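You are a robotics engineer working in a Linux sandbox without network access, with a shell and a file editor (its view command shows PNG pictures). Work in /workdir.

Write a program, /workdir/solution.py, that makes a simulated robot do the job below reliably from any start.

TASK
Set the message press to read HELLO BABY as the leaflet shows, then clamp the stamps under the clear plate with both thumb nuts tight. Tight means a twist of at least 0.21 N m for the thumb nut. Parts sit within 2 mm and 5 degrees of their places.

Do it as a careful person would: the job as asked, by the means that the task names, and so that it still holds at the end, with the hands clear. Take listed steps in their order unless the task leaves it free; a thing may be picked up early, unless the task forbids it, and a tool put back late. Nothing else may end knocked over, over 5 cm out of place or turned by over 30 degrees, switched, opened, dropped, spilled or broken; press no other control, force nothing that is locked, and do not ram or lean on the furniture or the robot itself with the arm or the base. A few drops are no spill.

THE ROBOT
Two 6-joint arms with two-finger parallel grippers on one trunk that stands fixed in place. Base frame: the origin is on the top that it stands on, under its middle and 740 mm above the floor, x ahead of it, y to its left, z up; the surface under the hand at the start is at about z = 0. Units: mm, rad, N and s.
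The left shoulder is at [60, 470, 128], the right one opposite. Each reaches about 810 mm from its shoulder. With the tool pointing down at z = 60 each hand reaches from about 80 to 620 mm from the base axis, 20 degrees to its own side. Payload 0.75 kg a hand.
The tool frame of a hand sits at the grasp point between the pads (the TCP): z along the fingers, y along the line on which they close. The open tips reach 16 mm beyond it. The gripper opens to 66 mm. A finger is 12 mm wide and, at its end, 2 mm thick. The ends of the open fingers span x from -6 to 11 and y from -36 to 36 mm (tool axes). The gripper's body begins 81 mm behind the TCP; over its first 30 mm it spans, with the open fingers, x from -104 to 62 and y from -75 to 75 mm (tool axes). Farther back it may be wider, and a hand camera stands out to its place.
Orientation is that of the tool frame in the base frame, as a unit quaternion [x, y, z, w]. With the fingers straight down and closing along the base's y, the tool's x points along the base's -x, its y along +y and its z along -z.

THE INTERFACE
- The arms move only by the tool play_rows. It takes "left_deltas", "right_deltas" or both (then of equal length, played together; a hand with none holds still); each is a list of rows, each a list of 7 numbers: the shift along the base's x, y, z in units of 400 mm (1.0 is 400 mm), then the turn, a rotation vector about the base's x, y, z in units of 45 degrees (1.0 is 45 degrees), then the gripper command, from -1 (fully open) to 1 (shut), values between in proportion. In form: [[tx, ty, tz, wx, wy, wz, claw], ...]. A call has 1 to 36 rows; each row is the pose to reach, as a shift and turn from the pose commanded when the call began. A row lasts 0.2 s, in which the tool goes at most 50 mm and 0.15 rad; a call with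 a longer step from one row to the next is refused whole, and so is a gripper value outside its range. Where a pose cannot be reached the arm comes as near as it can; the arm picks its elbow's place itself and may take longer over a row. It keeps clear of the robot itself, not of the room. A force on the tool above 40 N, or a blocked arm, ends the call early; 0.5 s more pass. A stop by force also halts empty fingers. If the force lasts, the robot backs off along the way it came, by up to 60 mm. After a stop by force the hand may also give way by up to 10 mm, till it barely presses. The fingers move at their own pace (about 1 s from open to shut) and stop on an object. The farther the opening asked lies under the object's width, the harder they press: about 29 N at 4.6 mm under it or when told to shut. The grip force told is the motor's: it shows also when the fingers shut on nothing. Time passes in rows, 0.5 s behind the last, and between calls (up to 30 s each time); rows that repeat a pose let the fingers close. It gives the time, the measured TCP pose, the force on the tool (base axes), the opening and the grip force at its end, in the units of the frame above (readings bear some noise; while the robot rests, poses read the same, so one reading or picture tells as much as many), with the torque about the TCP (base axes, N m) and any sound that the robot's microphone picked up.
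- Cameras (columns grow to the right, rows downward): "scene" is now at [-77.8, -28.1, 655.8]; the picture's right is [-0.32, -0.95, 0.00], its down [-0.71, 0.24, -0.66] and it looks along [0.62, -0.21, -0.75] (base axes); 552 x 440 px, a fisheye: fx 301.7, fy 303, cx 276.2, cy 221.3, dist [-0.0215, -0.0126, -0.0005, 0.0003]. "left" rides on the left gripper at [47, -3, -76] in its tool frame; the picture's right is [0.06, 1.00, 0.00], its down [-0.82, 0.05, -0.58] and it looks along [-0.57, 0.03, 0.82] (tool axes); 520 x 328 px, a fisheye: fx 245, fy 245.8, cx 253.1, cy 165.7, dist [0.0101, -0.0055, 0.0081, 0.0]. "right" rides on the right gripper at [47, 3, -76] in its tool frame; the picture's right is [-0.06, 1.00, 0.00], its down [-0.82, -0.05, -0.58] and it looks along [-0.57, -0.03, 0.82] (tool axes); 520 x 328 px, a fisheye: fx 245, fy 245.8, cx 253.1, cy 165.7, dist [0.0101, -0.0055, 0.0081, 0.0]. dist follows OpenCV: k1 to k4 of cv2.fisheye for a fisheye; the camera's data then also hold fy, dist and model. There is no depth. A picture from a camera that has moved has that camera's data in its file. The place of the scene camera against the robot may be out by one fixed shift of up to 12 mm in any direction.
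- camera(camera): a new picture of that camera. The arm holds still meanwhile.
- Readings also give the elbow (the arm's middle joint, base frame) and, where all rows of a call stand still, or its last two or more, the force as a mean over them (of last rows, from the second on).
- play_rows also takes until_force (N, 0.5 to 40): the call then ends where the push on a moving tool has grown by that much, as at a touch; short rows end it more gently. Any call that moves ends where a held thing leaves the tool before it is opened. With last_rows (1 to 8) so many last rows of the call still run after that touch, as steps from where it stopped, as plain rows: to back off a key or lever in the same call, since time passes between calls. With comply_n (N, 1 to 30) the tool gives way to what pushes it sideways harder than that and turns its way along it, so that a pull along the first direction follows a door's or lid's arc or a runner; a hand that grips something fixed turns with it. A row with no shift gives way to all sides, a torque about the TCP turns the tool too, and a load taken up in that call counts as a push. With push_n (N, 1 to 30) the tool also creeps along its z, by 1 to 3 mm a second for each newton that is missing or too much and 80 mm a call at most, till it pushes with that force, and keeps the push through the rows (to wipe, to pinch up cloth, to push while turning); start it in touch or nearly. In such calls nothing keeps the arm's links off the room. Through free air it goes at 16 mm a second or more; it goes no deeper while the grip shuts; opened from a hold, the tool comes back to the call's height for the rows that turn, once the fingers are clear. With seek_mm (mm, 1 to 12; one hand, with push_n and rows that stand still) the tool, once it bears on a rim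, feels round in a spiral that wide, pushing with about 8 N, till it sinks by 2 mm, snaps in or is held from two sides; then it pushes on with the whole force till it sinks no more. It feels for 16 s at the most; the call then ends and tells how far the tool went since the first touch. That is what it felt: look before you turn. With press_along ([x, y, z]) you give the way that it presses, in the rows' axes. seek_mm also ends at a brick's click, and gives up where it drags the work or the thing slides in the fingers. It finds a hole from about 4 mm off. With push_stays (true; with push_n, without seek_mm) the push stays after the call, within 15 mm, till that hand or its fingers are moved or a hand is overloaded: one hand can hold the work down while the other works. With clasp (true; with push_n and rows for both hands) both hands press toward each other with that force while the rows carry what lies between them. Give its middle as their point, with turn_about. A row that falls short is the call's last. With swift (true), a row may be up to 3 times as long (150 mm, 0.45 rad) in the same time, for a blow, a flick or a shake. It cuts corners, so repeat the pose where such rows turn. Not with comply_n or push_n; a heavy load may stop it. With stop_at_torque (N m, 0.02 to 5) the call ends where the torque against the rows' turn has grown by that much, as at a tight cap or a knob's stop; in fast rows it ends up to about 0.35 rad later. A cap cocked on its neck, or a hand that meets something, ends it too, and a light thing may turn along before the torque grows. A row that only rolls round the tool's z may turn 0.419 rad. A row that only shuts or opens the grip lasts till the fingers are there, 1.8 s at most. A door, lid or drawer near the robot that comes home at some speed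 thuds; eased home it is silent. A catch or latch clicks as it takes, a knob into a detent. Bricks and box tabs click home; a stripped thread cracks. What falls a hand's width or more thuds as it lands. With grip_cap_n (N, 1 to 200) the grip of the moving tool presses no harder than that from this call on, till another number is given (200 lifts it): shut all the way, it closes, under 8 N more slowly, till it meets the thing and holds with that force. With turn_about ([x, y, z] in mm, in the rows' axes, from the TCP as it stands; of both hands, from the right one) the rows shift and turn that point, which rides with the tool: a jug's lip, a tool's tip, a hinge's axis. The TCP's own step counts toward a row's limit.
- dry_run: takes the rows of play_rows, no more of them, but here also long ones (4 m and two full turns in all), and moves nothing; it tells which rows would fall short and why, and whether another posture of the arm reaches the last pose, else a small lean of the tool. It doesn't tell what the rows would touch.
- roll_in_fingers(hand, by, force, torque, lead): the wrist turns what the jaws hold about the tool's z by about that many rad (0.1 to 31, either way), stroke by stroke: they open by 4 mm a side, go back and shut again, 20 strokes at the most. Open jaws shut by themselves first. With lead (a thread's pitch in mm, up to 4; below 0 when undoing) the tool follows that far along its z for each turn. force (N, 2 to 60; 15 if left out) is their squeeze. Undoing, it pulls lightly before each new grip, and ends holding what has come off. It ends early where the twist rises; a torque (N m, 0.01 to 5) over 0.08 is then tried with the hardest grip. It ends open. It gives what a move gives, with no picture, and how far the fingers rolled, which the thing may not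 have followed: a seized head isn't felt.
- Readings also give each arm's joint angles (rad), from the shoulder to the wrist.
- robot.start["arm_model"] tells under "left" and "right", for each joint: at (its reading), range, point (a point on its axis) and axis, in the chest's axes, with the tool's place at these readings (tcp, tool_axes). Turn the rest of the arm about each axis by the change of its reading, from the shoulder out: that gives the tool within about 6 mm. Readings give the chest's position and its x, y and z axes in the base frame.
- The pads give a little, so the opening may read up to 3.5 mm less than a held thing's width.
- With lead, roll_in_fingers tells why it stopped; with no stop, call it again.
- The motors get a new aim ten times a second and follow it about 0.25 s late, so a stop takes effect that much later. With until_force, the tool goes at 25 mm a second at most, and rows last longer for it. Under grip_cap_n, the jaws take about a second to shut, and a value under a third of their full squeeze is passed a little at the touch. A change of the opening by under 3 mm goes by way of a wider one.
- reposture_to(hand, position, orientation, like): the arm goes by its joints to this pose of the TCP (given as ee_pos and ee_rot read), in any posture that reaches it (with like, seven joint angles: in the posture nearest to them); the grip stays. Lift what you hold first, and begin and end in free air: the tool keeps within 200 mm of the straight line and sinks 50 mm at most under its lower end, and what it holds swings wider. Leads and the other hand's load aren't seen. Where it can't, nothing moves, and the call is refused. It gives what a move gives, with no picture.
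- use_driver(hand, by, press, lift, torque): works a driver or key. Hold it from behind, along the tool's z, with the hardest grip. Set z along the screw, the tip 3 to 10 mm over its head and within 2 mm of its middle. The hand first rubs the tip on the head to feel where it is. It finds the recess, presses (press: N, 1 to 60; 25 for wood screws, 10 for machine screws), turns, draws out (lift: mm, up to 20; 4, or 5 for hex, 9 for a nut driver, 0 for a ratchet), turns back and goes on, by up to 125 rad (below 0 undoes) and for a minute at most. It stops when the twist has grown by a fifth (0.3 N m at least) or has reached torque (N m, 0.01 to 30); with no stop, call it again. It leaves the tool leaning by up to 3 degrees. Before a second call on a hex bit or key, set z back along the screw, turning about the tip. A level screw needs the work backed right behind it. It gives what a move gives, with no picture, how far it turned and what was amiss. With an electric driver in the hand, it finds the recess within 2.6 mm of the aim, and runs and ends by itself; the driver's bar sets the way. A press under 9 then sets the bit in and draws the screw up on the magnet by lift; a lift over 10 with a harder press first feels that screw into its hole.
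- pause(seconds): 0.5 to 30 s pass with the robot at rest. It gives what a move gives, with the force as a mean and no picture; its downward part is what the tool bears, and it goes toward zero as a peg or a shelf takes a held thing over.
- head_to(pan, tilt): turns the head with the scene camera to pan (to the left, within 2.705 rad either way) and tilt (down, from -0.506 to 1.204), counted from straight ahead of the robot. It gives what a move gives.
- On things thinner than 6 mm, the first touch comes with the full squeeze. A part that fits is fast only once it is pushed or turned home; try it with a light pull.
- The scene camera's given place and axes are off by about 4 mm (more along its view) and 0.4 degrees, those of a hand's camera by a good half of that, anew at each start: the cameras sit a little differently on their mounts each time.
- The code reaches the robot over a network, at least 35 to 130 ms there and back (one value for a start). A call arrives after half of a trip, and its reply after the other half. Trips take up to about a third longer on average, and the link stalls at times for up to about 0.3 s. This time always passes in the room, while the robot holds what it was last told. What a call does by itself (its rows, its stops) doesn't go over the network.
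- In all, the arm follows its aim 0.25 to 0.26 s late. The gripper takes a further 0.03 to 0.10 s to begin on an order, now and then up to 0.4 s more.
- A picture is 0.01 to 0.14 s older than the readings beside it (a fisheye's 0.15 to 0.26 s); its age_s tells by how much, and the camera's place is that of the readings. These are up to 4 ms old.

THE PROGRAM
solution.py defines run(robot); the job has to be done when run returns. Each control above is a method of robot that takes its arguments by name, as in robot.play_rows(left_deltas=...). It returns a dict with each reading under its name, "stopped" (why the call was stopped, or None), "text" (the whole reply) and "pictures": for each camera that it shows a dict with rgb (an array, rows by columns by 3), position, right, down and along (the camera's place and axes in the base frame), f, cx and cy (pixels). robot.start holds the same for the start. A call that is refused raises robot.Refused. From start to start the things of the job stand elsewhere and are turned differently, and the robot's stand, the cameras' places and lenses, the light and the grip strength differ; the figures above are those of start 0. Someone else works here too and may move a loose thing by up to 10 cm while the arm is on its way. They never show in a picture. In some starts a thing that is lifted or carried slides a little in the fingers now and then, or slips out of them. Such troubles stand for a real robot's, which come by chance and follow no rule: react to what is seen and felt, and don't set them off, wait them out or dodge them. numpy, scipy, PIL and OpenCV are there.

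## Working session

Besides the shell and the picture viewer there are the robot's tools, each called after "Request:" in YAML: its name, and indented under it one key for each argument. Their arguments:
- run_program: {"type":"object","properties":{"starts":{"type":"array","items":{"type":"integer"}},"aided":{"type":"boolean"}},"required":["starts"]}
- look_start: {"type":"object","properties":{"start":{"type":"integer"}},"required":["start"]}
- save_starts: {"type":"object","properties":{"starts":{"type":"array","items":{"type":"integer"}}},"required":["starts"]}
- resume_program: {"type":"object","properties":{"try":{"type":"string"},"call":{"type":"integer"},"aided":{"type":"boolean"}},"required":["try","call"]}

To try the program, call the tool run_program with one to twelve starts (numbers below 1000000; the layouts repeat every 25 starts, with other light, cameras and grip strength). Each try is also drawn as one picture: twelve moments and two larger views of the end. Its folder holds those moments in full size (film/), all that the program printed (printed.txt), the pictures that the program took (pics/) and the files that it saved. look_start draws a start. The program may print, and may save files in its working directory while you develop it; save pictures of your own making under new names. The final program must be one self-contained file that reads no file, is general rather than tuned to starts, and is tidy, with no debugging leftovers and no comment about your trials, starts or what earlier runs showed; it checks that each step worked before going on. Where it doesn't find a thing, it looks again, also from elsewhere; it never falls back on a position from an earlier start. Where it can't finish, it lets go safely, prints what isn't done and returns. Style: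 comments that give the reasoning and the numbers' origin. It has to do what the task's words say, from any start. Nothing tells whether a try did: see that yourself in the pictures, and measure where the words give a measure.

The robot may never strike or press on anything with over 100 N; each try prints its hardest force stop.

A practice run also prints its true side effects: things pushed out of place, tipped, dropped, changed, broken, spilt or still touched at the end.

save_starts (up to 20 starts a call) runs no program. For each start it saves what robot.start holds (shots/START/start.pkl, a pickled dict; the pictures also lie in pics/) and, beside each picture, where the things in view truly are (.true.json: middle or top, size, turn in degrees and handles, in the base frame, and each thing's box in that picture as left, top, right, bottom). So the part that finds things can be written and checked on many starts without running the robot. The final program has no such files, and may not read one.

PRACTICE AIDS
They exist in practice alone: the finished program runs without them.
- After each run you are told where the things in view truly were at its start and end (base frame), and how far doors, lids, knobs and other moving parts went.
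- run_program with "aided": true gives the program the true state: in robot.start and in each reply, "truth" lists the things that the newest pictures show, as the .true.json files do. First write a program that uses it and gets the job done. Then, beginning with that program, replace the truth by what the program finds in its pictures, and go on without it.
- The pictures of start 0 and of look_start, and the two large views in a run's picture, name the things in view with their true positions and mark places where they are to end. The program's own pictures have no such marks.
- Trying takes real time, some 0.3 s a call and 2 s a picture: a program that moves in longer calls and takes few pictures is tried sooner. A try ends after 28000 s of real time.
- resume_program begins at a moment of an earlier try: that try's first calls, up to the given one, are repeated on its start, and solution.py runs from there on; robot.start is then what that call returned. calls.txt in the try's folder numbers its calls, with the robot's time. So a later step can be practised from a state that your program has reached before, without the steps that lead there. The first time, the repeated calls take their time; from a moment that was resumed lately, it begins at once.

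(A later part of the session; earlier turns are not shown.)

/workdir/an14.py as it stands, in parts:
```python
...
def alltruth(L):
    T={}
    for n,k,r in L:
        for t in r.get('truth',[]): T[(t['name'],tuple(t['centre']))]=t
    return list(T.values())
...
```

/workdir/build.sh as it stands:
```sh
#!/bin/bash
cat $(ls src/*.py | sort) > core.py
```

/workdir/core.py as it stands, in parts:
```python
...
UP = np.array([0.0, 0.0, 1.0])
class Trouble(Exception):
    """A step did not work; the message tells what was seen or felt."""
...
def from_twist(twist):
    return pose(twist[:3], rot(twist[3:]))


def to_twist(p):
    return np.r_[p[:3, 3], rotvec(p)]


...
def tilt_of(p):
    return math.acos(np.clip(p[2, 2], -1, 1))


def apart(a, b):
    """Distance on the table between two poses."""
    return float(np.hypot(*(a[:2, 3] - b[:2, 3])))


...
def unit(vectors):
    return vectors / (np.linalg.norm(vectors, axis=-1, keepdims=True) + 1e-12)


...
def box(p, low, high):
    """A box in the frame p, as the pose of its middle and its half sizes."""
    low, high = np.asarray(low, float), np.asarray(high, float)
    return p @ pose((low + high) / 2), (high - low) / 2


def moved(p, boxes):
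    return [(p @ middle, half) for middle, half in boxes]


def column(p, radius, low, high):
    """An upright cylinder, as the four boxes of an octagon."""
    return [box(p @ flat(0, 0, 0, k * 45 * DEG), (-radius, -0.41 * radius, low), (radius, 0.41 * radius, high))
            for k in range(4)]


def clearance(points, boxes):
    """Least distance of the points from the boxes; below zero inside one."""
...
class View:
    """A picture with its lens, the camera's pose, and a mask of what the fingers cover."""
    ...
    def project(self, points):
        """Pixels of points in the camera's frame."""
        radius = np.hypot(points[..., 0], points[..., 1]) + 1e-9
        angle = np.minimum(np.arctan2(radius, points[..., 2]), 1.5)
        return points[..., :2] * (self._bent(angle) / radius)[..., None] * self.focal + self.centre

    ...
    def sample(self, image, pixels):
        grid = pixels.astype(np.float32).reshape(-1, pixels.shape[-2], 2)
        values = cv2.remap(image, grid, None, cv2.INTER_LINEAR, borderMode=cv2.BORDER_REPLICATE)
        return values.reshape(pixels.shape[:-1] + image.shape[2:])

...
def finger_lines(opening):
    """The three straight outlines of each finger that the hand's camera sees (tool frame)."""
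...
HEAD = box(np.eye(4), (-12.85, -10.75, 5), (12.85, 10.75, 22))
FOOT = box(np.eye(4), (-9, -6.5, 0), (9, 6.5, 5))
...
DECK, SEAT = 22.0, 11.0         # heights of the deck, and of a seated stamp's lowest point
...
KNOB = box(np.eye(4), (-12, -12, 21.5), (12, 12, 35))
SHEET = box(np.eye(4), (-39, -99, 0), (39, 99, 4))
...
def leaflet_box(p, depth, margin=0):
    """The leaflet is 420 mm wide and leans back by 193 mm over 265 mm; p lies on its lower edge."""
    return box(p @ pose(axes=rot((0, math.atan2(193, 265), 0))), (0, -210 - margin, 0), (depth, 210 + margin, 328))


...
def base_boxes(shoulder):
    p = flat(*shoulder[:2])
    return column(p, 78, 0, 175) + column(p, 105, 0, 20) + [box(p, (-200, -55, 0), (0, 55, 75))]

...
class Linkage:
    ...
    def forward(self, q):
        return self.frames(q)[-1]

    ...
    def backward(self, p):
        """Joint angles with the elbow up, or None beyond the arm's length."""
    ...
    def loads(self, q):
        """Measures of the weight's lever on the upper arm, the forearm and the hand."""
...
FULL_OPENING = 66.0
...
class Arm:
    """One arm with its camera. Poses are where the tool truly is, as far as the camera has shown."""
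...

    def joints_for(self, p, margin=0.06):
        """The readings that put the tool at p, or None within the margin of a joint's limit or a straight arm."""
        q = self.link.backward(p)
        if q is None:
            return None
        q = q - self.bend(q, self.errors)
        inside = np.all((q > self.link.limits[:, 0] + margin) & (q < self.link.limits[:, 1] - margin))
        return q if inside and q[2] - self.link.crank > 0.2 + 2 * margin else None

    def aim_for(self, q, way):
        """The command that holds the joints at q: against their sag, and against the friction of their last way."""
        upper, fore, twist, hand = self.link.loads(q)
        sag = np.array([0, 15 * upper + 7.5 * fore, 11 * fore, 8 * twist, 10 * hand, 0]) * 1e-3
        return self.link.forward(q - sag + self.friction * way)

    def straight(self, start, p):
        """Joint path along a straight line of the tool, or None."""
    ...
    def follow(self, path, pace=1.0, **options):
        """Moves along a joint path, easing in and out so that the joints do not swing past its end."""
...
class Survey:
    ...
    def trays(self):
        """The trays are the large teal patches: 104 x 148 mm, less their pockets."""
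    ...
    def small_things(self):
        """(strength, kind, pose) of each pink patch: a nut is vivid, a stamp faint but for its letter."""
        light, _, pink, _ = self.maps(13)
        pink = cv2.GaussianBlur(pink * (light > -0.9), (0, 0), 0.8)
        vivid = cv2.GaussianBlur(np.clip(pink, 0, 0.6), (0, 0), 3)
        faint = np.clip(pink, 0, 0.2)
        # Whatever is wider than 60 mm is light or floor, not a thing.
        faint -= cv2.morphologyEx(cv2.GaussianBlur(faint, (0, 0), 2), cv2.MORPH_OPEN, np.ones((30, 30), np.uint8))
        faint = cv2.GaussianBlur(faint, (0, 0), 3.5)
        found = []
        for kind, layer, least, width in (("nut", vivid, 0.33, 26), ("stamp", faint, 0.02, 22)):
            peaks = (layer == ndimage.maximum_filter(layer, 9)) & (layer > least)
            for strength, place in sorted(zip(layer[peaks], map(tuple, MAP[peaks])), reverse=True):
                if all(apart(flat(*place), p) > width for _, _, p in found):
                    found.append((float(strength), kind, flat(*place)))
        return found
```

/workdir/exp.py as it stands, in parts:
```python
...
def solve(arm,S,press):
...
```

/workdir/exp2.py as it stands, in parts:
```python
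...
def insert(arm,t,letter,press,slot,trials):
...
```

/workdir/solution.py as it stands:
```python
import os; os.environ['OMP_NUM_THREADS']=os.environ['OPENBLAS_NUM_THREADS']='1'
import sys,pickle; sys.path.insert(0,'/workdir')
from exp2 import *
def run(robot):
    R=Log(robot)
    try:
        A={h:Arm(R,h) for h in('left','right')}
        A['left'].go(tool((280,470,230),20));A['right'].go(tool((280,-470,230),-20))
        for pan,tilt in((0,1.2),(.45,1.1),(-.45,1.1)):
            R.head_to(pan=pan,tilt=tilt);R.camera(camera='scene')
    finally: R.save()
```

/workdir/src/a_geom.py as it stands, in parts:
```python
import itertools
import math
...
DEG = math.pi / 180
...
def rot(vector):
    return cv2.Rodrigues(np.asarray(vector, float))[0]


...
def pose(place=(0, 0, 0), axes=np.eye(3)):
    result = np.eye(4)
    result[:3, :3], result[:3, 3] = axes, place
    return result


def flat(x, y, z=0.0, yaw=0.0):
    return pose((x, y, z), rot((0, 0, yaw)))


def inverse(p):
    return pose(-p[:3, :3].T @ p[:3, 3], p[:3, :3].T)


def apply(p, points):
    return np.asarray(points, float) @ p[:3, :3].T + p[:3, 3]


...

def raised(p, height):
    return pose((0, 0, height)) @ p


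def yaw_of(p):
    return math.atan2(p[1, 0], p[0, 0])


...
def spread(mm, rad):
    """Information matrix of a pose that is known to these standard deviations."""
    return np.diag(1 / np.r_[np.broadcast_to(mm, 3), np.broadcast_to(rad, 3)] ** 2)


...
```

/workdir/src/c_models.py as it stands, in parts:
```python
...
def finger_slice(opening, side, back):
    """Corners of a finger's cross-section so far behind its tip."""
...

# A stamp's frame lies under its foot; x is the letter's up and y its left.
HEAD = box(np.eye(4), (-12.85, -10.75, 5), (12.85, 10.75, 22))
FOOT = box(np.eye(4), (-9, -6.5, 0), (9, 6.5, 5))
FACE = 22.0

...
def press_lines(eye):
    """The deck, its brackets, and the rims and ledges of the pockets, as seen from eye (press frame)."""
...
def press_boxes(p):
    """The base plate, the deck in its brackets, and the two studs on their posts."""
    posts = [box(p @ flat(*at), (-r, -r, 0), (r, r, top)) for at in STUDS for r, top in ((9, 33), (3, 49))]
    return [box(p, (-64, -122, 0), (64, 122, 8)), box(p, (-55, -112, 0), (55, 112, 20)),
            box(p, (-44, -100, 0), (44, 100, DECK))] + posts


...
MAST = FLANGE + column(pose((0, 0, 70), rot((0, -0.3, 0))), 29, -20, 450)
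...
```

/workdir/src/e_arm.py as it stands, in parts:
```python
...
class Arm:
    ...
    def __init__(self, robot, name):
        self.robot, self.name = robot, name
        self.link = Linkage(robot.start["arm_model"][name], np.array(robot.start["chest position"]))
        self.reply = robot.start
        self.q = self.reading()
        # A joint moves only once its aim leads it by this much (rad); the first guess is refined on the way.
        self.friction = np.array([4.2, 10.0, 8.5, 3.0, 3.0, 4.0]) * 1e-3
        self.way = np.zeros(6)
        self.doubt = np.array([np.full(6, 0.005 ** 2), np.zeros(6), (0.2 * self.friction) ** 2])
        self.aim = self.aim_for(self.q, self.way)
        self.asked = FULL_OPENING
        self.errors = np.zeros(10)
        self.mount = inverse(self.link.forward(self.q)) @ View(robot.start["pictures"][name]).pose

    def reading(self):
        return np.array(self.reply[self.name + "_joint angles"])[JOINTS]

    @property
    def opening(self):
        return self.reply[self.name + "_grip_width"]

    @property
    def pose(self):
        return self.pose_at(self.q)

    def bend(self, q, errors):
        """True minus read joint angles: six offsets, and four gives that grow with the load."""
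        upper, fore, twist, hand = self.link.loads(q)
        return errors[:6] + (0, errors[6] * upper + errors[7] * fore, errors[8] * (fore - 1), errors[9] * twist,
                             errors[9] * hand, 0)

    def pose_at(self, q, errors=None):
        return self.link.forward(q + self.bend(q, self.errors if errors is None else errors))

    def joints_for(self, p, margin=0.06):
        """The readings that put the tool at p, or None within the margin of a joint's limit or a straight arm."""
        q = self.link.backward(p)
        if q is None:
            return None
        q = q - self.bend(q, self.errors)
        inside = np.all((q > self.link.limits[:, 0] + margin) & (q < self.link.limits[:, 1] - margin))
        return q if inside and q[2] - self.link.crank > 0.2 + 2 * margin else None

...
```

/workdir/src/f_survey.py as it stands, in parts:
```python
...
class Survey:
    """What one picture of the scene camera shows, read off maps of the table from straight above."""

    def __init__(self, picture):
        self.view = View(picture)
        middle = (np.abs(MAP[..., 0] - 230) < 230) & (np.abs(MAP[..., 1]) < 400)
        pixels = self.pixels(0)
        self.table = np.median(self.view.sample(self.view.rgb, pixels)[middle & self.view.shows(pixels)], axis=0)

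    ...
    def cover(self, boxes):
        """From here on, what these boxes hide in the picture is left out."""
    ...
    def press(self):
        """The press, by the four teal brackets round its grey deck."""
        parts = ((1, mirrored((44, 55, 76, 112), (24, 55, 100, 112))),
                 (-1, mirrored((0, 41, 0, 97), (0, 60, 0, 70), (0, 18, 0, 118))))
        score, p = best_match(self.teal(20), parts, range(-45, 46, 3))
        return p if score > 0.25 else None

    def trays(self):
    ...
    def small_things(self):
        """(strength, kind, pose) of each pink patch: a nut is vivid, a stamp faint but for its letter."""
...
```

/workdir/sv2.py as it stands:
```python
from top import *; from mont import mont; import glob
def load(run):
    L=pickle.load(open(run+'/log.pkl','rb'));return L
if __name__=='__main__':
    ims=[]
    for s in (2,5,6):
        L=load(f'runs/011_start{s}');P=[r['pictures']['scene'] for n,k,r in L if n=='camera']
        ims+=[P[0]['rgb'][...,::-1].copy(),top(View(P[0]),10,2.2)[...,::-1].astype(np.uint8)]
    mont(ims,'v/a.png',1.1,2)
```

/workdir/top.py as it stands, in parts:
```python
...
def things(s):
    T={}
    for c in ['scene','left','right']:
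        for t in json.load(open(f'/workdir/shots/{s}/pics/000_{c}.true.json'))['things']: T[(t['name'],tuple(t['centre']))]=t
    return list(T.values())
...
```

```bash
cd /workdir && python - <<'E'
s=open('src/e_arm.py').read()
s=s.replace("""        self.errors = np.zeros(10)
""","""        self.errors = np.zeros(10)
        self.base = np.eye(4)           # the robot's base frame on the scene camera's map
""")
s=s.replace("""        return self.link.forward(q + self.bend(q, self.errors if errors is None else errors))
""","""        return self.base @ self.link.forward(q + self.bend(q, self.errors))
""").replace("def pose_at(self, q, errors=None):","def pose_at(self, q):")
s=s.replace("""    def bend(self, q, errors):""","""    @property
    def shoulder(self):
        return apply(self.base, self.link.shoulder)

    def bend(self, q):""").replace("self.bend(q, self.errors)","self.bend(q)")
s=s.replace("""        upper, fore, twist, hand = self.link.loads(q)
        return errors[:6]""","""        (upper, fore, twist, hand), errors = self.link.loads(q), self.errors
        return errors[:6]""")
s=s.replace("q = self.link.backward(p)","q = self.link.backward(inverse(self.base) @ p)")
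s=s.replace("""        return q if inside and q[2] - self.link.crank > 0.2 + 2 * margin else None""","""        # Near a straight elbow or wrist, small steps of the tool take large ones of the joints.
        bent = q[2] - self.link.crank > 0.16 + 2 * margin and q[4] > 0.1 + 2 * margin
        return q if inside and bent and abs(q[3]) < 1.7 - margin else None""")
open('src/e_arm.py','w').write(s)

s=open('src/c_models.py').read()
s=s.replace('''


# A stamp's frame''','''

@functools.cache
def hand_points(opening):
    """Points all over the fingers, the gripper's cross-shaped body, its camera and the wrist (tool frame)."""
    slices = [finger_slice(opening, side, back) for side in (1, -1) for back in (0, 4, 8, 13, 20, 30, 45, 65)]
    fingers = np.vstack(slices + [(s + np.roll(s, 1, axis=0)) / 2 for s in slices])
    body = [(x, y, z) for xs, ys, zs in (((-30, 0, 30), range(-75, 76, 15), (-81, -111)),
                                         (np.linspace(-104, 62, 11), (-25, 0, 25), (-81, -111)),
                                         ((35, 62), (-22, 0, 22), (-68,)),
                                         ((-35, 0, 35), (-35, 0, 35), (-145, -180, -215)))
            for x in xs for y in ys for z in zs]
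    return np.vstack([fingers, body])


# A stamp's frame''')
open('src/c_models.py','w').write(s)
s=open('src/a_geom.py').read()
s=s.replace("import itertools","import functools\nimport itertools")
s=s.replace('''def raised(p, height):''','''def hand_down(yaw=0.0):
    """The tool's axes with the fingers straight down."""
    return pose(axes=rot((0, 0, yaw)) @ rot((0, math.pi, 0)))


def raised(p, height):''')
open('src/a_geom.py','w').write(s)
s=open('src/f_survey.py').read()
s=s.replace('''    def __init__(self, picture):
        self.view = View(picture)
''','''    def __init__(self, picture, lift):
        self.view = View(picture)
        self.view.pose = raised(self.view.pose, lift)
''')
s=s.replace('''        return p if score > 0.25 else None
''','''        if score < 0.25:
            return None
        guess = inverse(self.view.pose) @ p
        fit = self.view.fit(press_lines(inverse(guess)[:3, 3]), guess, spread((3, 3, 8), (1e-4, 1e-4, 0.03)), (2, 2, 2))
        return self.view.pose @ fit.pose
''')
open('src/f_survey.py','w').write(s)
E
./build.sh; cat > an17.py <<'E'
from sv2 import *
from an14_ import alltruth
for s in range(9):
  L=load(f'runs/011_start{s}');P=[r['pictures']['scene'] for n,k,r in L if n=='camera'];T=alltruth(L)+things(s)
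  S=Survey(P[0],0);pr=S.press();z=pr[2,3];yaw=yaw_of(pr);out=[]
  tp=[t for t in T if 'letter r' in t['name']][0]['centre'];tp=np.array(tp[:2])-(17,-187)
  for lift in (0,-z):
    S=Survey(P[0],lift);S.cover(MAST+press_boxes(flat(*pr[:2,3])))
    sm=S.small_things();e=[]
    for t in T:
      if 'stamp' in t['name'] or 'nut' in t['name']:
        p=min(sm,key=lambda x:np.hypot(*(x[2][:2,3]-t['centre'][:2])))[2];e.append(p[:2,3]-pr[:2,3]-(t['centre'][:2]-tp))
    e=np.array(e);out.append((np.sqrt((e**2).mean(0)).round(1),np.abs(e).max(0).round(0),e.mean(0).round(1)))
  print(s,round(z,1),round(yaw/DEG,2),out[0],out[1])
E
sed -n '/^def alltruth/,/return list/p' an14.py > an14_.py; OMP_NUM_THREADS=1 python an17.py | sed 's/array//g'
```

```text
0 7.8 -0.38 (([9.9, 5. ]), ([16., 10.]), ([ 8.9, -2.5])) (([5. , 2.3]), ([8., 4.]), ([ 3.3, -0.7]))
1 7.1 0.01 (([9.6, 5.4]), ([14., 11.]), ([ 8.9, -2.9])) (([5. , 2.9]), ([8., 7.]), ([ 3.7, -1.2]))
2 7.8 -0.04 (([7.5, 2.9]), ([11.,  6.]), ([ 7. , -0.6])) (([3.5, 1.2]), ([6., 2.]), ([ 3., -0.]))
3 3.0 0.24 (([6.2, 3.1]), ([11.,  6.]), ([ 5.4, -0.8])) (([4.3, 2. ]), ([9., 4.]), ([ 3.4, -0.8]))
4 10.3 0.36 (([11.7,  6.1]), ([16., 13.]), ([11.1, -3.6])) (([5.4, 2.7]), ([10.,  7.]), ([ 4.3, -0.9]))
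5 5.9 -0.12 (([7. , 3.9]), ([10.,  7.]), ([6.4, 0.6])) (([4.2, 2.1]), ([7., 5.]), ([3.4, 0.2]))
6 -0.7 0.05 (([5.3, 2.7]), ([9., 7.]), ([ 2.7, -0.2])) (([5.4, 2.6]), ([9., 7.]), ([ 3.1, -0.3]))
7 9.6 -0.02 (([11.1,  5.4]), ([14., 10.]), ([10.6, -3.1])) (([4.7, 1.9]), ([8., 4.]), ([ 3.8, -1.1]))
8 19.9 -0.03 (([14. ,  9.2]), ([22., 16.]), ([13. , -4.2])) (([3.7, 2.8]), ([8., 5.]), ([ 2.6, -0. ]))
```

```bash
cd /workdir && sed -i 's/light, _, pink, _ = self.maps(13)/light, _, pink, _ = self.maps(17)/' src/f_survey.py && cat > src/g_routes.py <<'E'


# ------------------------------------------------------------------ ways through the room

TABLE = box(np.eye(4), (-2000, -2000, -100), (2000, 2000, 0))


class Space:
    """What one arm has to keep clear of: the given boxes, the table, the mast and its own base."""

    def __init__(self, arm, boxes, load=None):
        self.arm, self.load = arm, np.zeros((0, 3)) if load is None else load
        self.mast = moved(arm.base, MAST)
        self.boxes = boxes + [TABLE]
        self.body = self.mast + moved(arm.base, base_boxes(arm.link.shoulder))
        # Ways lead 14 mm above all low things: a load that slips has then not far to fall.
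        tops = [middle[2, 3] + np.abs(middle[2, :3]) @ half for middle, half in boxes]
        self.ceiling = 14 + max([top for top in tops if top < 100], default=50)

    def points(self, p, opening):
        return apply(p, np.vstack([hand_points(round(opening)), self.load]))

    def gaps(self, q, opening):
        """Clearance from the room, and from the robot itself, which counts the forearm (35 mm thick) too."""
        frames = self.arm.link.frames(q)
        forearm = apply(self.arm.base, np.linspace(frames[2][:3, 3], frames[3][:3, 3], 12))
        points = self.points(self.arm.pose_at(q), opening)
        return clearance(points, self.boxes), min(clearance(points, self.body), clearance(forearm, self.mast) - 35)

    def gap(self, q, opening):
        return min(self.gaps(q, opening))

    def aloft(self, q):
        """The way from q up over the low things; at the arm's full length it also draws in."""
        p = self.arm.pose_at(q)
        rise = self.ceiling - self.points(p, FULL_OPENING)[:, 2].min()
        if rise < 3:
            return []
        inward = unit((self.arm.shoulder - p[:3, 3]) * (1, 1, 0))
        for share in (0, 0.2, 0.5, 1):
            path = self.arm.straight(q, pose(rise * (UP + share * inward)) @ p)
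            if path:
                return path
        return []

    def across(self, a, b):
        """Joint path along a straight line of the TCP, with the hand rolling evenly, or None."""
        first, last = self.arm.pose_at(a), self.arm.pose_at(b)
        count = 2 + int(max(np.linalg.norm(last[:3, 3] - first[:3, 3]) / 20, np.abs(b - a).max() / 0.12))
        path = []
        for share in np.arange(1, count) / count:
            q, between = a + share * (b - a), first + share * (last - first)
            along = unit(between[:3, 2])
            side = unit(np.cross(along, (1, 0, 0)))
            found = self.arm.link.backward(inverse(self.arm.base) @ pose(
                between[:3, 3], np.array([np.cross(side, along), side, along]).T))
            if found is None:
                return None
            path.append(np.r_[(found - self.arm.bend(found))[:5], q[5]])
        return path + [b] if all(self.arm.takes(q, 0.02) for q in path) else None

    def swing(self, a, b):
        count = 2 + int(np.abs(b - a).max() / 0.06)
        return list(np.linspace(a, b, count)[1:])

    def drawn_in(self, q, radius, height):
        """The joints that hold the hand straight down, this far out in the direction that the arm has at q."""
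        direction = self.arm.link.hand * q[0]
        place = self.arm.link.shoulder * (1, 1, 0) + (radius * math.cos(direction), radius * math.sin(direction), height)
        return np.r_[self.arm.link.backward(pose(place) @ hand_down(direction))[:5], q[5]]

    def route(self, goal, opening):
        """The shortest of a few ways to the joints goal that keeps 12 mm clear, or else the clearest."""
        start = self.arm.q
        up, down = self.aloft(start), self.aloft(goal)
        a, b = ([start] + up)[-1], ([goal] + down)[-1]
        wanted = min(12, self.gap(a, opening) - 1, self.gap(b, opening) - 1)
        stops = [[]] + [[self.drawn_in(q, radius, height) for q in ends] for radius, height in
                        ((400, 150), (320, 150), (400, 280), (280, 250))
                        for ends in ([a], [b], [np.r_[a[:5], b[5]]], [np.r_[b[:5], a[5]]], [a, b])]
        best = (-np.inf, None)
        for between, join in itertools.product(stops, (self.across, self.swing)):
            parts = [join(*ends) for ends in itertools.pairwise([a, *between, b])]
            if None in parts:
                continue
            middle = list(itertools.chain(*parts))
            best = max(best, (min(self.gap(q, opening) for q in middle), middle), key=lambda way: way[0])
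            if best[0] >= wanted:
                break
        if best[0] < min(wanted, 2):
            raise Trouble(f"no clear way for the {self.arm.name} arm")
        return [start] + up + best[1] + ([goal] + down)[-2::-1]

    def travel(self, p, opening=None, pace=1.0):
        goal = self.arm.joints_for(p, 0.02)
        if goal is None:
            raise Trouble(f"the {self.arm.name} arm does not reach {np.round(p[:3, 3])}")
        width = self.arm.opening if opening is None else max(opening, self.arm.opening)
        self.arm.follow(self.route(goal, width), pace, opening=opening)

    def viewpoint(self, target, depth, yaws=range(0, 360, 45), leans=(0, 20, 35, -20)):
        """The handiest pose that has the target this far ahead of the open fingers, or None."""
        outward = unit((target - self.arm.shoulder) * (1, 1, 0))
        best = (np.inf, None)
        for yaw, lean in itertools.product(yaws, leans):
            p = pose(target, rot(np.cross(outward, UP) * lean * DEG)) @ hand_down(yaw * DEG) @ pose((10, 0, -depth))
            q = self.arm.joints_for(p, 0.1)
            if q is None:
                continue
            cost = leans.index(lean) * 2 + np.abs(q - self.arm.q).max()
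            if cost < best[0] and self.gap(q, FULL_OPENING) > 20:
                best = (cost, p)
        return best[1]
E
python - <<'E'
s=open('/workdir/src/e_arm.py').read()
a=s.index("    def joints_for(");b=s.index("    def aim_for(")
s=s[:a]+'''    def takes(self, q, margin):
        """Whether q keeps a margin from the joints' limits, and from a straight elbow or wrist."""
        inside = np.all((q > self.link.limits[:, 0] + margin) & (q < self.link.limits[:, 1] - margin))
        return inside and q[2] - self.link.crank > 0.16 + 2 * margin and q[4] > 0.1 + 2 * margin and abs(q[3]) < 1.7

    def joints_for(self, p, margin=0.06):
        """The readings that put the tool at p, or None."""
        q = self.link.backward(inverse(self.base) @ p)
        if q is None:
            return None
        q = q - self.bend(q)
        return q if self.takes(q, margin) else None

'''+s[b:]
open('/workdir/src/e_arm.py','w').write(s)
E
cat > src/h_calibrate.py <<'E'


# ------------------------------------------------------------------ learning where an arm truly is

def seat_camera(arm):
    """The camera sits a few mm off its given place; the fingers in its first picture tell by how much."""
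    view = View(arm.robot.start["pictures"][arm.name])
    fit = view.fit(finger_lines(arm.opening), inverse(arm.mount), spread(2.5, 0.004), (12, 8, 4, 2, 2))
    arm.mount = inverse(fit.pose)


def bracket_search(view, guess, widths):
    """Random search for the camera's error that puts the press's four teal brackets on teal."""
    teal = np.log((view.rgb[..., 1] + 8) / (view.rgb[..., 0] + 8))
    teal = np.clip((teal - np.percentile(teal[~view.covered], 35)) / 0.1 - 1, 0, 1) * (view.grey > 45) * ~view.covered
    teal = cv2.GaussianBlur(teal.astype(np.float32), (0, 0), 1.5)
    on = [(50, y, 18) for y in (80, 88, 96, 106)] + [(x, 106, 18) for x in (27, 34, 42)]
    off = [(39, y, 20) for y in (80, 88, 96)] + [(24, 95, 20), (32, 95, 20), (50, 66, 18), (12, 106, 18)]
    points = apply(guess, np.vstack([np.array(on + off) * (a, b, 1) for a in (1, -1) for b in (1, -1)]))
    weights = np.tile([1] * len(on) + [-1] * len(off), 4)
    random, best = np.random.default_rng(0), np.zeros(6)
    for narrowing in 0.65 ** np.arange(6):
        errors = best + random.standard_normal((2000, 6)) * widths * narrowing
        errors[0] = best
        shifted = points + np.cross(errors[:, None, 3:], points) + errors[:, None, :3]
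        scores = view.sample(teal, view.project(shifted)) @ weights - 0.3 * ((errors / widths) ** 2).sum(axis=1)
        best = errors[scores.argmax()]
    return from_twist(best) @ guess


def adjust(arm, sightings, press):
    """Least squares for the joints' errors and the base's place on the map, from fits of the press."""
    # The offsets are of the order of the 2 to 6 degrees that the tool may be off; the gives come from the weight.
    usual = np.r_[np.zeros(6), 0.004, -0.003, -0.015, -0.003, 0, 0, 0]
    widths = np.r_[np.full(6, 0.04), np.full(4, 0.006), 8, 8, 0.012]

    def misses(values):
        arm.errors, arm.base = values[:10], press @ flat(values[10], values[11], 0, values[12]) @ inverse(press)
        parts = [(values - usual) / widths]
        for q, fit in sightings:
            miss = to_twist(inverse(arm.pose_at(q) @ arm.mount @ fit.pose) @ press)
            # The joints' steps and friction add 0.7 mm and 4 mrad to each fit's own error.
            scatter = 4 * np.linalg.inv(fit.information + 1e-6 * np.eye(6)) + np.linalg.inv(spread(0.7, 0.004))
            miss = np.linalg.solve(np.linalg.cholesky(scatter), miss)
            parts.append(miss / (1 + miss @ miss / 20) ** 0.25)
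        return np.concatenate(parts)

    values = np.r_[arm.errors, to_twist(inverse(press) @ arm.base @ press)[[0, 1, 5]]]
    for _ in range(6):
        now = misses(values)
        slopes = np.array([(misses(values + 0.01 * step) - now) / 0.01 for step in np.diag(widths)]).T
        values = values - np.linalg.lstsq(slopes, now, rcond=None)[0] * widths
    misses(values)


def calibrate(arm, press, boxes):
    """Looks at the press with the hand turned and leaning in several ways, till five pictures fit well."""
    sightings, side = [], math.copysign(1, arm.shoulder[1])
    for yaw, lean, depth in ((0, 0, 130), (-90, 12, 110), (-170, 0, 110), (-45, 22, 100), (20, -10, 85),
                             (-135, 15, 130), (60, 10, 110), (-90, 0, 140), (0, 20, 140)):
        space = Space(arm, boxes)
        p = space.viewpoint(apply(press, (0, 10 * side, DECK)), depth, [side * yaw], (lean, lean + 14, lean + 28))
        if p is None:
            continue
        space.travel(p, FULL_OPENING)
        view, doubt = arm.look(), 1.0 if len(sightings) < 2 else 0.5
        guess = inverse(view.pose) @ press
        start = bracket_search(view, guess, doubt * np.r_[7, 7, 7, 0.04, 0.04, 0.04])
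        fit = view.fit(press_lines(inverse(start)[:3, 3]), guess, spread(9 * doubt, 0.04 * doubt), (8, 4, 2, 2),
                       start=start)
        note("calibrate", arm.name, yaw, lean, round(fit.quality, 2), fit.count, to_twist(inverse(guess) @ fit.pose))  # DEV
        if fit.quality > 0.55 and fit.count > 80:
            sightings.append((arm.q, fit))
            adjust(arm, sightings, press)
        if len(sightings) == 5:
            break
    note("errors", arm.errors * 1e3, arm.base[:2, 3], arm.friction * 1e3)  # DEV
    if len(sightings) < 3:
        raise Trouble(f"the {arm.name} hand's camera does not find the press")
E
cat > src/j_job.py <<'E'


# ------------------------------------------------------------------ the job

class Thing:
    """A loose thing. Till a hand's camera has measured it, only its place is known, to about 10 mm."""

    def __init__(self, kind, p, strength=1.0):
        self.kind, self.pose, self.strength = kind, p, strength
        self.letter, self.measured, self.looks, self.placed = None, False, 0, False

    def boxes(self):
        if self.kind == "plate":
            return moved(self.pose, [SHEET, KNOB])
        if not self.measured:
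            return [box(self.pose, (-19, -19, 0), (19, 19, 28))] if self.strength > 0.035 else []
        return moved(self.pose, [HEAD, FOOT] if self.kind == "stamp" else column(np.eye(4), 14, 0, 15))


class Job:
    def __init__(self, robot):
        self.robot = robot
        self.arms = [Arm(robot, name) for name in ("left", "right")]
        self.things, self.fixed, self.paper = [], [], []
        self.press, self.lift, self.active = None, 0.0, None

    def boxes(self, *without):
        return self.fixed + [b for thing in self.things if thing not in without for b in thing.boxes()]

    def park(self, arm):
        """Beside the table's middle, out of the scene camera's view of it and of the other arm's way."""
        Space(arm, self.boxes()).travel(pose(arm.shoulder + (230, 0, 100)) @ hand_down(), FULL_OPENING)

    def use(self, arm):
        """One arm works at a time."""
        if self.active not in (None, arm):
            self.park(self.active)
        self.active = arm

    def overview(self, pan):
        self.use(None)
        self.robot.head_to(pan=pan, tilt=1.2 - abs(pan) / 4)
        return self.robot.camera(camera="scene")["pictures"]["scene"]

    def masked(self, picture):
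        survey = Survey(picture, self.lift)
        survey.cover(press_boxes(self.press) + self.paper)
        for arm in self.arms:
            survey.cover(moved(arm.base, MAST + base_boxes(arm.link.shoulder)))
        return survey

    def find_fixtures(self):
        for arm in self.arms:
            seat_camera(arm)
            self.park(arm)
        for pan in (0.0, 0.45, -0.45):
            picture = self.overview(pan)
            press = Survey(picture, 0).press()
            if press is not None:
                break
        else:
            raise Trouble("the press is not in view")
        # The press's size in the picture tells the error of the camera's height.
        self.press, self.lift = flat(*press[:2, 3], 0, yaw_of(press)), -press[2, 3]
        self.fixed = press_boxes(self.press)
        leaflet = self.masked(picture).leaflet()
        if leaflet is not None:
            self.paper = [leaflet_box(leaflet, 1, 12)]
            self.fixed.append(leaflet_box(leaflet @ flat(-4, 0), 150, 8))
        survey = self.masked(picture)
        self.fixed += survey.trays()
        self.take_stock(survey)

    def take_stock(self, survey):
        found = [x for x in survey.small_things() if min(apart(x[2], pose(a.shoulder)) for a in self.arms) < 720
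                 and abs(x[2][1, 3]) < 550 and x[2][0, 3] > -140]
        self.things = [Thing(kind, p, strength) for strength, kind, p in found]
        plate = survey.plate()
        if plate is not None:
            self.things.append(Thing("plate", plate))
E
cat > devrun.py <<'E'
"""dev: logging wrappers; the lines marked DEV in src are dropped from the final file"""
import os; os.environ['OMP_NUM_THREADS']=os.environ['OPENBLAS_NUM_THREADS']='1'
import sys,pickle,traceback,time,numpy as np
np.set_printoptions(linewidth=220,suppress=True,precision=2)
class Log:
    def __init__(s,robot): s._r=robot; s.start=robot.start; s.Refused=robot.Refused; s.log=[('start',{},robot.start)]; s.views=[]; s.t=0
    def __getattr__(s,n):
        f=getattr(s._r,n)
        def g(**k):
            r=f(**k); s.log.append((n,k,r)); s.t=r.get('t',s.t); return r
        return g
def install(G,robot):
    R=Log(robot);out=open('notes.txt','w')
    def note(*a):
        a=[x*[1,1,1,1e3,1e3,1e3] if isinstance(x,np.ndarray) and x.shape==(6,) and np.abs(x[3:]).max()<1.6 else round(float(x),2) if isinstance(x,(float,np.floating)) else x for x in a]
        print('[c%d v%d t%d]'%(len(R.log)-1,len(R.views)-1,R.t),*a,file=out,flush=True)
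    G['note']=note
    look=G['Arm'].look
    def look2(s):
        v=look(s);R.views.append(dict(call=len(R.log)-1,arm=s.name,pose=v.pose,mount=s.mount,opening=s.opening,q=s.q,base=s.base,errors=s.errors));return v
    G['Arm'].look=look2
    def save(job=None):
        pickle.dump(R.log,open('log.pkl','wb'));pickle.dump(dict(views=R.views,press=getattr(job,'press',None),fixed=getattr(job,'fixed',None),**getattr(R,'extra_',{}) if 'extra_' in R.__dict__ else {}),open('views.pkl','wb'))
    return R,note,save
E
cat > x_main.py <<'E'


def run(robot):
    R,_,save=devrun.install(globals(),robot);job=None
    try:
        job=Job(R);job.find_fixtures();tags=[];R.extra_=dict(tags=tags)
        for arm in job.arms:
            job.use(arm);calibrate(arm,job.press,job.boxes())
            other=[a for a in job.arms if a is not arm][0]
            todo=[t for t in job.things if t.strength>.035 and apart(t.pose,pose(arm.shoulder))<apart(t.pose,pose(other.shoulder))]
            while todo:
                t=min(todo,key=lambda t:apart(t.pose,arm.pose));todo.remove(t)
                sp=Space(arm,job.boxes());p=sp.viewpoint(t.pose[:3,3]+(0,0,15),85)
                if p is None: note('no viewpoint',t.kind,t.pose[:2,3]);continue
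                sp.travel(p);arm.look();tags.append((len(R.views)-1,t.kind,t.pose));note('looked',t.kind,t.pose[:2,3],tilt_of(p)/DEG)
        job.use(None)
    finally: save(job)
E
cat > mk.sh <<'E'
#!/bin/bash
# dev build: solution.py = dev header + src + a main
cd /workdir; ./build.sh
( echo "import sys; sys.path.insert(0,'/workdir'); import devrun"; cat core.py ${1:-x_main.py} ) > solution.py
python -c "import ast;ast.parse(open('solution.py').read())"
E
chmod +x mk.sh; ./mk.sh
```

```text
(no output)
```

Request:
run_program:
  starts: [0,5,9,10,12,17]
  aided: true

```text
start 0: the program ran to its end; ended at 125 s after 62 calls; force stops 0; side effects: none; picture: runs/012_start0/film.png
truly, at the start (base frame, mm): letter b stamp middle [380.0, 38.0, 11.0], turned -23.0 degrees; letter o stamp middle [370.0, -45.0, 12.0], turned -19.0 degrees; letter y stamp middle [420.0, -79.0, 11.0], turned 75.0 degrees; letter l stamp middle [80.0, 79.0, 11.0], turned -13.0 degrees; letter a stamp middle [478.0, 152.0, 11.0], turned 36.0 degrees; letter e stamp middle [463.0, -173.0, 11.0], turned 138.0 degrees; letter l stamp middle [386.0, -210.0, 11.0], turned 56.0 degrees; letter h stamp middle [203.0, -487.0, 11.0], turned -114.0 degrees; letter b stamp middle [179.0, -151.0, 11.0], turned 93.0 degrees; clamp plate middle [250.0, 292.0, 18.0], turned -10.0 degrees; thumb nut middle [427.0, -324.0, 8.0], turned -52.0 degrees; thumb nut middle [470.0, -422.0, 8.0], turned 123.0 degrees; press frame middle [295.0, -130.0, 28.0], turned -90.0 degrees; letter f stamp middle [258.0, 57.0, 15.0], turned -90.0 degrees; letter r stamp middle [312.0, -317.0, 15.0], turned -90.0 degrees; letter v stamp middle [258.0, -365.0, 15.0], turned -90.0 degrees
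truly, at the end (base frame, mm): letter b stamp middle [380.0, 38.0, 11.0], turned -23.0 degrees; letter o stamp middle [370.0, -45.0, 12.0], turned -19.0 degrees; letter y stamp middle [420.0, -79.0, 11.0], turned 75.0 degrees; letter l stamp middle [80.0, 79.0, 11.0], turned -13.0 degrees; letter a stamp middle [478.0, 152.0, 11.0], turned 36.0 degrees; letter e stamp middle [463.0, -173.0, 11.0], turned 138.0 degrees; letter l stamp middle [386.0, -210.0, 11.0], turned 56.0 degrees; letter h stamp middle [203.0, -487.0, 11.0], turned -114.0 degrees; letter b stamp middle [179.0, -151.0, 11.0], turned 93.0 degrees; clamp plate middle [250.0, 292.0, 18.0], turned -10.0 degrees; thumb nut middle [427.0, -324.0, 8.0], turned -52.0 degrees; thumb nut middle [470.0, -422.0, 8.0], turned 123.0 degrees; letter v stamp middle [258.0, -365.0, 15.0], turned -90.0 degrees; letter r stamp middle [312.0, -317.0, 15.0], turned -90.0 degrees; press frame middle [295.0, -130.0, 28.0], turned -90.0 degrees

start 5: the program crashed; ended at 63 s after 22 calls; force stops 0; side effects: none; picture: runs/012_start5/film.png
truly, at the start (base frame, mm): letter b stamp middle [1.0, 284.0, 11.0], turned -5.0 degrees; letter o stamp middle [119.0, 344.0, 11.0], turned 42.0 degrees; letter y stamp middle [249.0, 399.0, 11.0], turned 118.0 degrees; letter l stamp middle [294.0, 345.0, 11.0], turned 98.0 degrees; letter a stamp middle [316.0, -51.0, 11.0], turned 61.0 degrees; letter e stamp middle [307.0, -234.0, 11.0], turned 175.0 degrees; letter l stamp middle [201.0, -122.0, 11.0], turned 120.0 degrees; letter h stamp middle [405.0, -90.0, 11.0], turned -39.0 degrees; letter b stamp middle [3.0, -177.0, 11.0], turned -25.0 degrees; clamp plate middle [316.0, 184.0,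 18.0], turned -90.0 degrees; thumb nut middle [79.0, -16.0, 8.0], turned -171.0 degrees; thumb nut middle [287.0, -175.0, 8.0], turned -142.0 degrees; press frame middle [195.0, 20.0, 28.0], turned -90.0 degrees; letter r stamp middle [212.0, -167.0, 15.0], turned -90.0 degrees; leaflet middle [547.0, 15.0, 133.0], turned -91.0 degrees; letter f stamp middle [158.0, 207.0, 15.0], turned -90.0 degrees
truly, at the end (base frame, mm): letter b stamp middle [1.0, 284.0, 11.0], turned -5.0 degrees; letter o stamp middle [119.0, 344.0, 11.0], turned 42.0 degrees; letter y stamp middle [249.0, 399.0, 11.0], turned 118.0 degrees; letter a stamp middle [316.0, -51.0, 11.0], turned 61.0 degrees; letter e stamp middle [307.0, -234.0, 11.0], turned 175.0 degrees; letter l stamp middle [201.0, -122.0, 11.0], turned 120.0 degrees; letter h stamp middle [405.0, -90.0, 11.0], turned -39.0 degrees; letter b stamp middle [3.0, -177.0, 11.0], turned -25.0 degrees; clamp plate middle [316.0, 184.0, 18.0], turned -90.0 degrees; thumb nut middle [79.0, -16.0, 8.0], turned -171.0 degrees; thumb nut middle [287.0, -175.0, 8.0], turned -142.0 degrees; letter f stamp middle [158.0, 207.0, 15.0], turned -90.0 degrees; press frame middle [195.0, 20.0, 28.0], turned -90.0 degrees; letter r stamp middle [212.0, -167.0, 15.0], turned -90.0 degrees; letter v stamp middle [158.0, -215.0, 15.0], turned -90.0 degrees; leaflet middle [547.0, 15.0, 133.0], turned -91.0 degrees
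Traceback (most recent call last):
  File "solution.py", line 1092, in run
    job.use(arm);calibrate(arm,job.press,job.boxes())
                 ~~~~~~~~~^^^^^^^^^^^^^^^^^^^^^^^^^^^
  File "solution.py", line 1004, in calibrate
    raise Trouble(f"the {arm.name} hand's camera does not find the press")
<run_path>.Trouble: the left hand's camera does not find the press

start 9: the program ran to its end; ended at 111 s after 58 calls; force stops 0; side effects: none; picture: runs/012_start9/film.png
truly, at the start (base frame, mm): letter b stamp middle [24.0, 211.0, 11.0], turned -158.0 degrees; letter o stamp middle [126.0, 341.0, 11.0], turned 73.0 degrees; letter y stamp middle [342.0, 72.0, 11.0], turned 22.0 degrees; letter l stamp middle [376.0, -44.0, 11.0], turned 104.0 degrees; letter a stamp middle [327.0, -3.0, 11.0], turned 59.0 degrees; letter e stamp middle [420.0, 70.0, 11.0], turned 134.0 degrees; letter l stamp middle [410.0, -132.0, 11.0], turned 116.0 degrees; letter h stamp middle [386.0, -309.0, 11.0], turned 99.0 degrees; letter b stamp middle [346.0, -118.0, 11.0], turned 127.0 degrees; clamp plate middle [368.0, 312.0, 18.0], turned -58.0 degrees; thumb nut middle [485.0, -241.0, 8.0], turned 135.0 degrees; thumb nut middle [357.0, -208.0, 8.0], turned -90.0 degrees; press frame middle [245.0, -30.0, 28.0], turned -90.0 degrees; letter f stamp middle [208.0, 157.0, 15.0], turned -90.0 degrees; letter r stamp middle [262.0, -217.0, 15.0], turned -90.0 degrees; leaflet middle [588.0, 26.0, 133.0], turned -95.0 degrees
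truly, at the end (base frame, mm): letter b stamp middle [24.0, 211.0, 11.0], turned -158.0 degrees; letter o stamp middle [126.0, 341.0, 11.0], turned 73.0 degrees; letter y stamp middle [342.0, 72.0, 11.0], turned 22.0 degrees; letter l stamp middle [376.0, -44.0, 11.0], turned 104.0 degrees; letter a stamp middle [327.0, -3.0, 11.0], turned 59.0 degrees; letter e stamp middle [420.0, 70.0, 11.0], turned 134.0 degrees; letter l stamp middle [410.0, -132.0, 11.0], turned 116.0 degrees; letter h stamp middle [386.0, -309.0, 11.0], turned 99.0 degrees; letter b stamp middle [346.0, -118.0, 11.0], turned 127.0 degrees; clamp plate middle [368.0, 312.0, 18.0], turned -58.0 degrees; thumb nut middle [485.0, -241.0, 8.0], turned 135.0 degrees; thumb nut middle [357.0, -208.0, 8.0], turned -90.0 degrees; letter v stamp middle [208.0, -265.0, 15.0], turned -90.0 degrees; letter r stamp middle [262.0, -217.0, 15.0], turned -90.0 degrees; letter f stamp middle [208.0, 157.0, 15.0], turned -90.0 degrees

start 10: the program ran to its end; ended at 110 s after 56 calls; force stops 0; side effects: none; picture: runs/012_start10/film.png
truly, at the start (base frame, mm): letter b stamp middle [117.0, 183.0, 11.0], turned -124.0 degrees; letter o stamp middle [122.0, -84.0, 11.0], turned 154.0 degrees; letter y stamp middle [284.0, 257.0, 11.0], turned -166.0 degrees; letter l stamp middle [181.0, 13.0, 11.0], turned -55.0 degrees; letter a stamp middle [345.0, -188.0, 11.0], turned -126.0 degrees; letter e stamp middle [346.0, -383.0, 11.0], turned 31.0 degrees; letter l stamp middle [422.0, -259.0, 11.0], turned 43.0 degrees; letter h stamp middle [340.0, -307.0, 11.0], turned 72.0 degrees; letter b stamp middle [424.0, -471.0, 11.0], turned -145.0 degrees; clamp plate middle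 [409.0, 35.0, 18.0], turned -108.0 degrees; thumb nut middle [477.0, -360.0, 8.0], turned 68.0 degrees; thumb nut middle [114.0, -285.0, 8.0], turned -78.0 degrees; press frame middle [245.0, -130.0, 28.0], turned -90.0 degrees; letter r stamp middle [262.0, -317.0, 15.0], turned -90.0 degrees; letter f stamp middle [208.0, 57.0, 15.0], turned -90.0 degrees; letter v stamp middle [208.0, -365.0, 15.0], turned -90.0 degrees
truly, at the end (base frame, mm): letter b stamp middle [117.0, 183.0, 11.0], turned -124.0 degrees; letter o stamp middle [122.0, -84.0, 11.0], turned 154.0 degrees; letter y stamp middle [284.0, 257.0, 11.0], turned -166.0 degrees; letter l stamp middle [181.0, 13.0, 11.0], turned -55.0 degrees; letter a stamp middle [345.0, -188.0, 11.0], turned -126.0 degrees; letter e stamp middle [346.0, -383.0, 11.0], turned 31.0 degrees; letter l stamp middle [422.0, -259.0, 11.0], turned 43.0 degrees; letter h stamp middle [340.0, -307.0, 11.0], turned 72.0 degrees; letter b stamp middle [424.0, -471.0, 11.0], turned -145.0 degrees; clamp plate middle [409.0, 35.0, 18.0], turned -108.0 degrees; thumb nut middle [477.0, -360.0, 8.0], turned 68.0 degrees; thumb nut middle [114.0, -285.0, 8.0], turned -78.0 degrees; letter v stamp middle [208.0, -365.0, 15.0], turned -90.0 degrees; letter r stamp middle [262.0, -317.0, 15.0], turned -90.0 degrees; press frame middle [245.0, -130.0, 28.0], turned -90.0 degrees

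start 12: the program ran to its end; ended at 111 s after 56 calls; force stops 0; side effects: none; picture: runs/012_start12/film.png
truly, at the start (base frame, mm): letter b stamp middle [169.0, 235.0, 11.0], turned 3.0 degrees; letter o stamp middle [258.0, 105.0, 15.0], turned -90.0 degrees; letter y stamp middle [148.0, 95.0, 11.0], turned 122.0 degrees; letter l stamp middle [440.0, 59.0, 11.0], turned -95.0 degrees; letter a stamp middle [400.0, -218.0, 11.0], turned 158.0 degrees; letter e stamp middle [372.0, -454.0, 11.0], turned 6.0 degrees; letter l stamp middle [326.0, -272.0, 11.0], turned -58.0 degrees; letter h stamp middle [387.0, -346.0, 11.0], turned 67.0 degrees; letter b stamp middle [179.0, -326.0, 11.0], turned -171.0 degrees; clamp plate middle [398.0, 196.0, 18.0], turned 98.0 degrees; thumb nut middle [122.0, -150.0, 8.0], turned 91.0 degrees; thumb nut middle [450.0, -43.0, 8.0], turned -74.0 degrees; press frame middle [295.0, -130.0, 28.0], turned -90.0 degrees; letter f stamp middle [258.0, 57.0, 15.0], turned -90.0 degrees; letter r stamp middle [312.0, -317.0, 15.0], turned -90.0 degrees; leaflet middle [632.0, -55.0, 133.0], turned -89.0 degrees
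truly, at the end (base frame, mm): letter b stamp middle [169.0, 235.0, 11.0], turned 3.0 degrees; letter o stamp middle [258.0, 105.0, 15.0], turned -90.0 degrees; letter y stamp middle [148.0, 95.0, 11.0], turned 122.0 degrees; letter l stamp middle [440.0, 59.0, 11.0], turned -95.0 degrees; letter a stamp middle [400.0, -218.0, 11.0], turned 158.0 degrees; letter e stamp middle [372.0, -454.0, 11.0], turned 6.0 degrees; letter l stamp middle [326.0, -272.0, 11.0], turned -58.0 degrees; letter h stamp middle [387.0, -346.0, 11.0], turned 67.0 degrees; letter b stamp middle [179.0, -326.0, 11.0], turned -171.0 degrees; clamp plate middle [398.0, 196.0, 18.0], turned 98.0 degrees; thumb nut middle [122.0, -150.0, 8.0], turned 91.0 degrees; thumb nut middle [450.0, -43.0, 8.0], turned -74.0 degrees; letter v stamp middle [258.0, -365.0, 15.0], turned -90.0 degrees; letter r stamp middle [312.0, -317.0, 15.0], turned -90.0 degrees; press frame middle [295.0, -130.0, 28.0], turned -90.0 degrees

start 17: the program ran to its end; ended at 111 s after 56 calls; force stops 0; side effects: none; picture: runs/012_start17/film.png
truly, at the start (base frame, mm): letter b stamp middle [419.0, 132.0, 11.0], turned 147.0 degrees; letter o stamp middle [218.0, 155.0, 12.0], turned 142.0 degrees; letter y stamp middle [75.0, 98.0, 11.0], turned 113.0 degrees; letter l stamp middle [162.0, 253.0, 11.0], turned -56.0 degrees; letter a stamp middle [383.0, -19.0, 11.0], turned 54.0 degrees; letter e stamp middle [431.0, 22.0, 11.0], turned -30.0 degrees; letter l stamp middle [367.0, -139.0, 11.0], turned -164.0 degrees; letter h stamp middle [75.0, -295.0, 11.0], turned 129.0 degrees; letter b stamp middle [56.0, -169.0, 11.0], turned -118.0 degrees; clamp plate middle [367.0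, 294.0, 18.0], turned -90.0 degrees; thumb nut middle [309.0, -158.0, 8.0], turned 59.0 degrees; thumb nut middle [423.0, -290.0, 8.0], turned -161.0 degrees; press frame middle [245.0, 20.0, 28.0], turned -90.0 degrees; letter r stamp middle [262.0, -167.0, 15.0], turned -90.0 degrees; letter v stamp middle [208.0, -215.0, 15.0], turned -90.0 degrees; leaflet middle [568.0, -3.0, 133.0], turned -89.0 degrees
truly, at the end (base frame, mm): letter b stamp middle [419.0, 132.0, 11.0], turned 147.0 degrees; letter o stamp middle [218.0, 155.0, 12.0], turned 142.0 degrees; letter y stamp middle [75.0, 98.0, 11.0], turned 113.0 degrees; letter l stamp middle [162.0, 253.0, 11.0], turned -56.0 degrees; letter a stamp middle [383.0, -19.0, 11.0], turned 54.0 degrees; letter e stamp middle [431.0, 22.0, 11.0], turned -30.0 degrees; letter l stamp middle [367.0, -139.0, 11.0], turned -164.0 degrees; letter h stamp middle [75.0, -295.0, 11.0], turned 129.0 degrees; letter b stamp middle [56.0, -169.0, 11.0], turned -118.0 degrees; clamp plate middle [367.0, 294.0, 18.0], turned -90.0 degrees; thumb nut middle [309.0, -158.0, 8.0], turned 59.0 degrees; thumb nut middle [423.0, -290.0, 8.0], turned -161.0 degrees; letter v stamp middle [208.0, -215.0, 15.0], turned -90.0 degrees; letter f stamp middle [208.0, 207.0, 15.0], turned -90.0 degrees; letter r stamp middle [262.0, -167.0, 15.0], turned -90.0 degrees
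```

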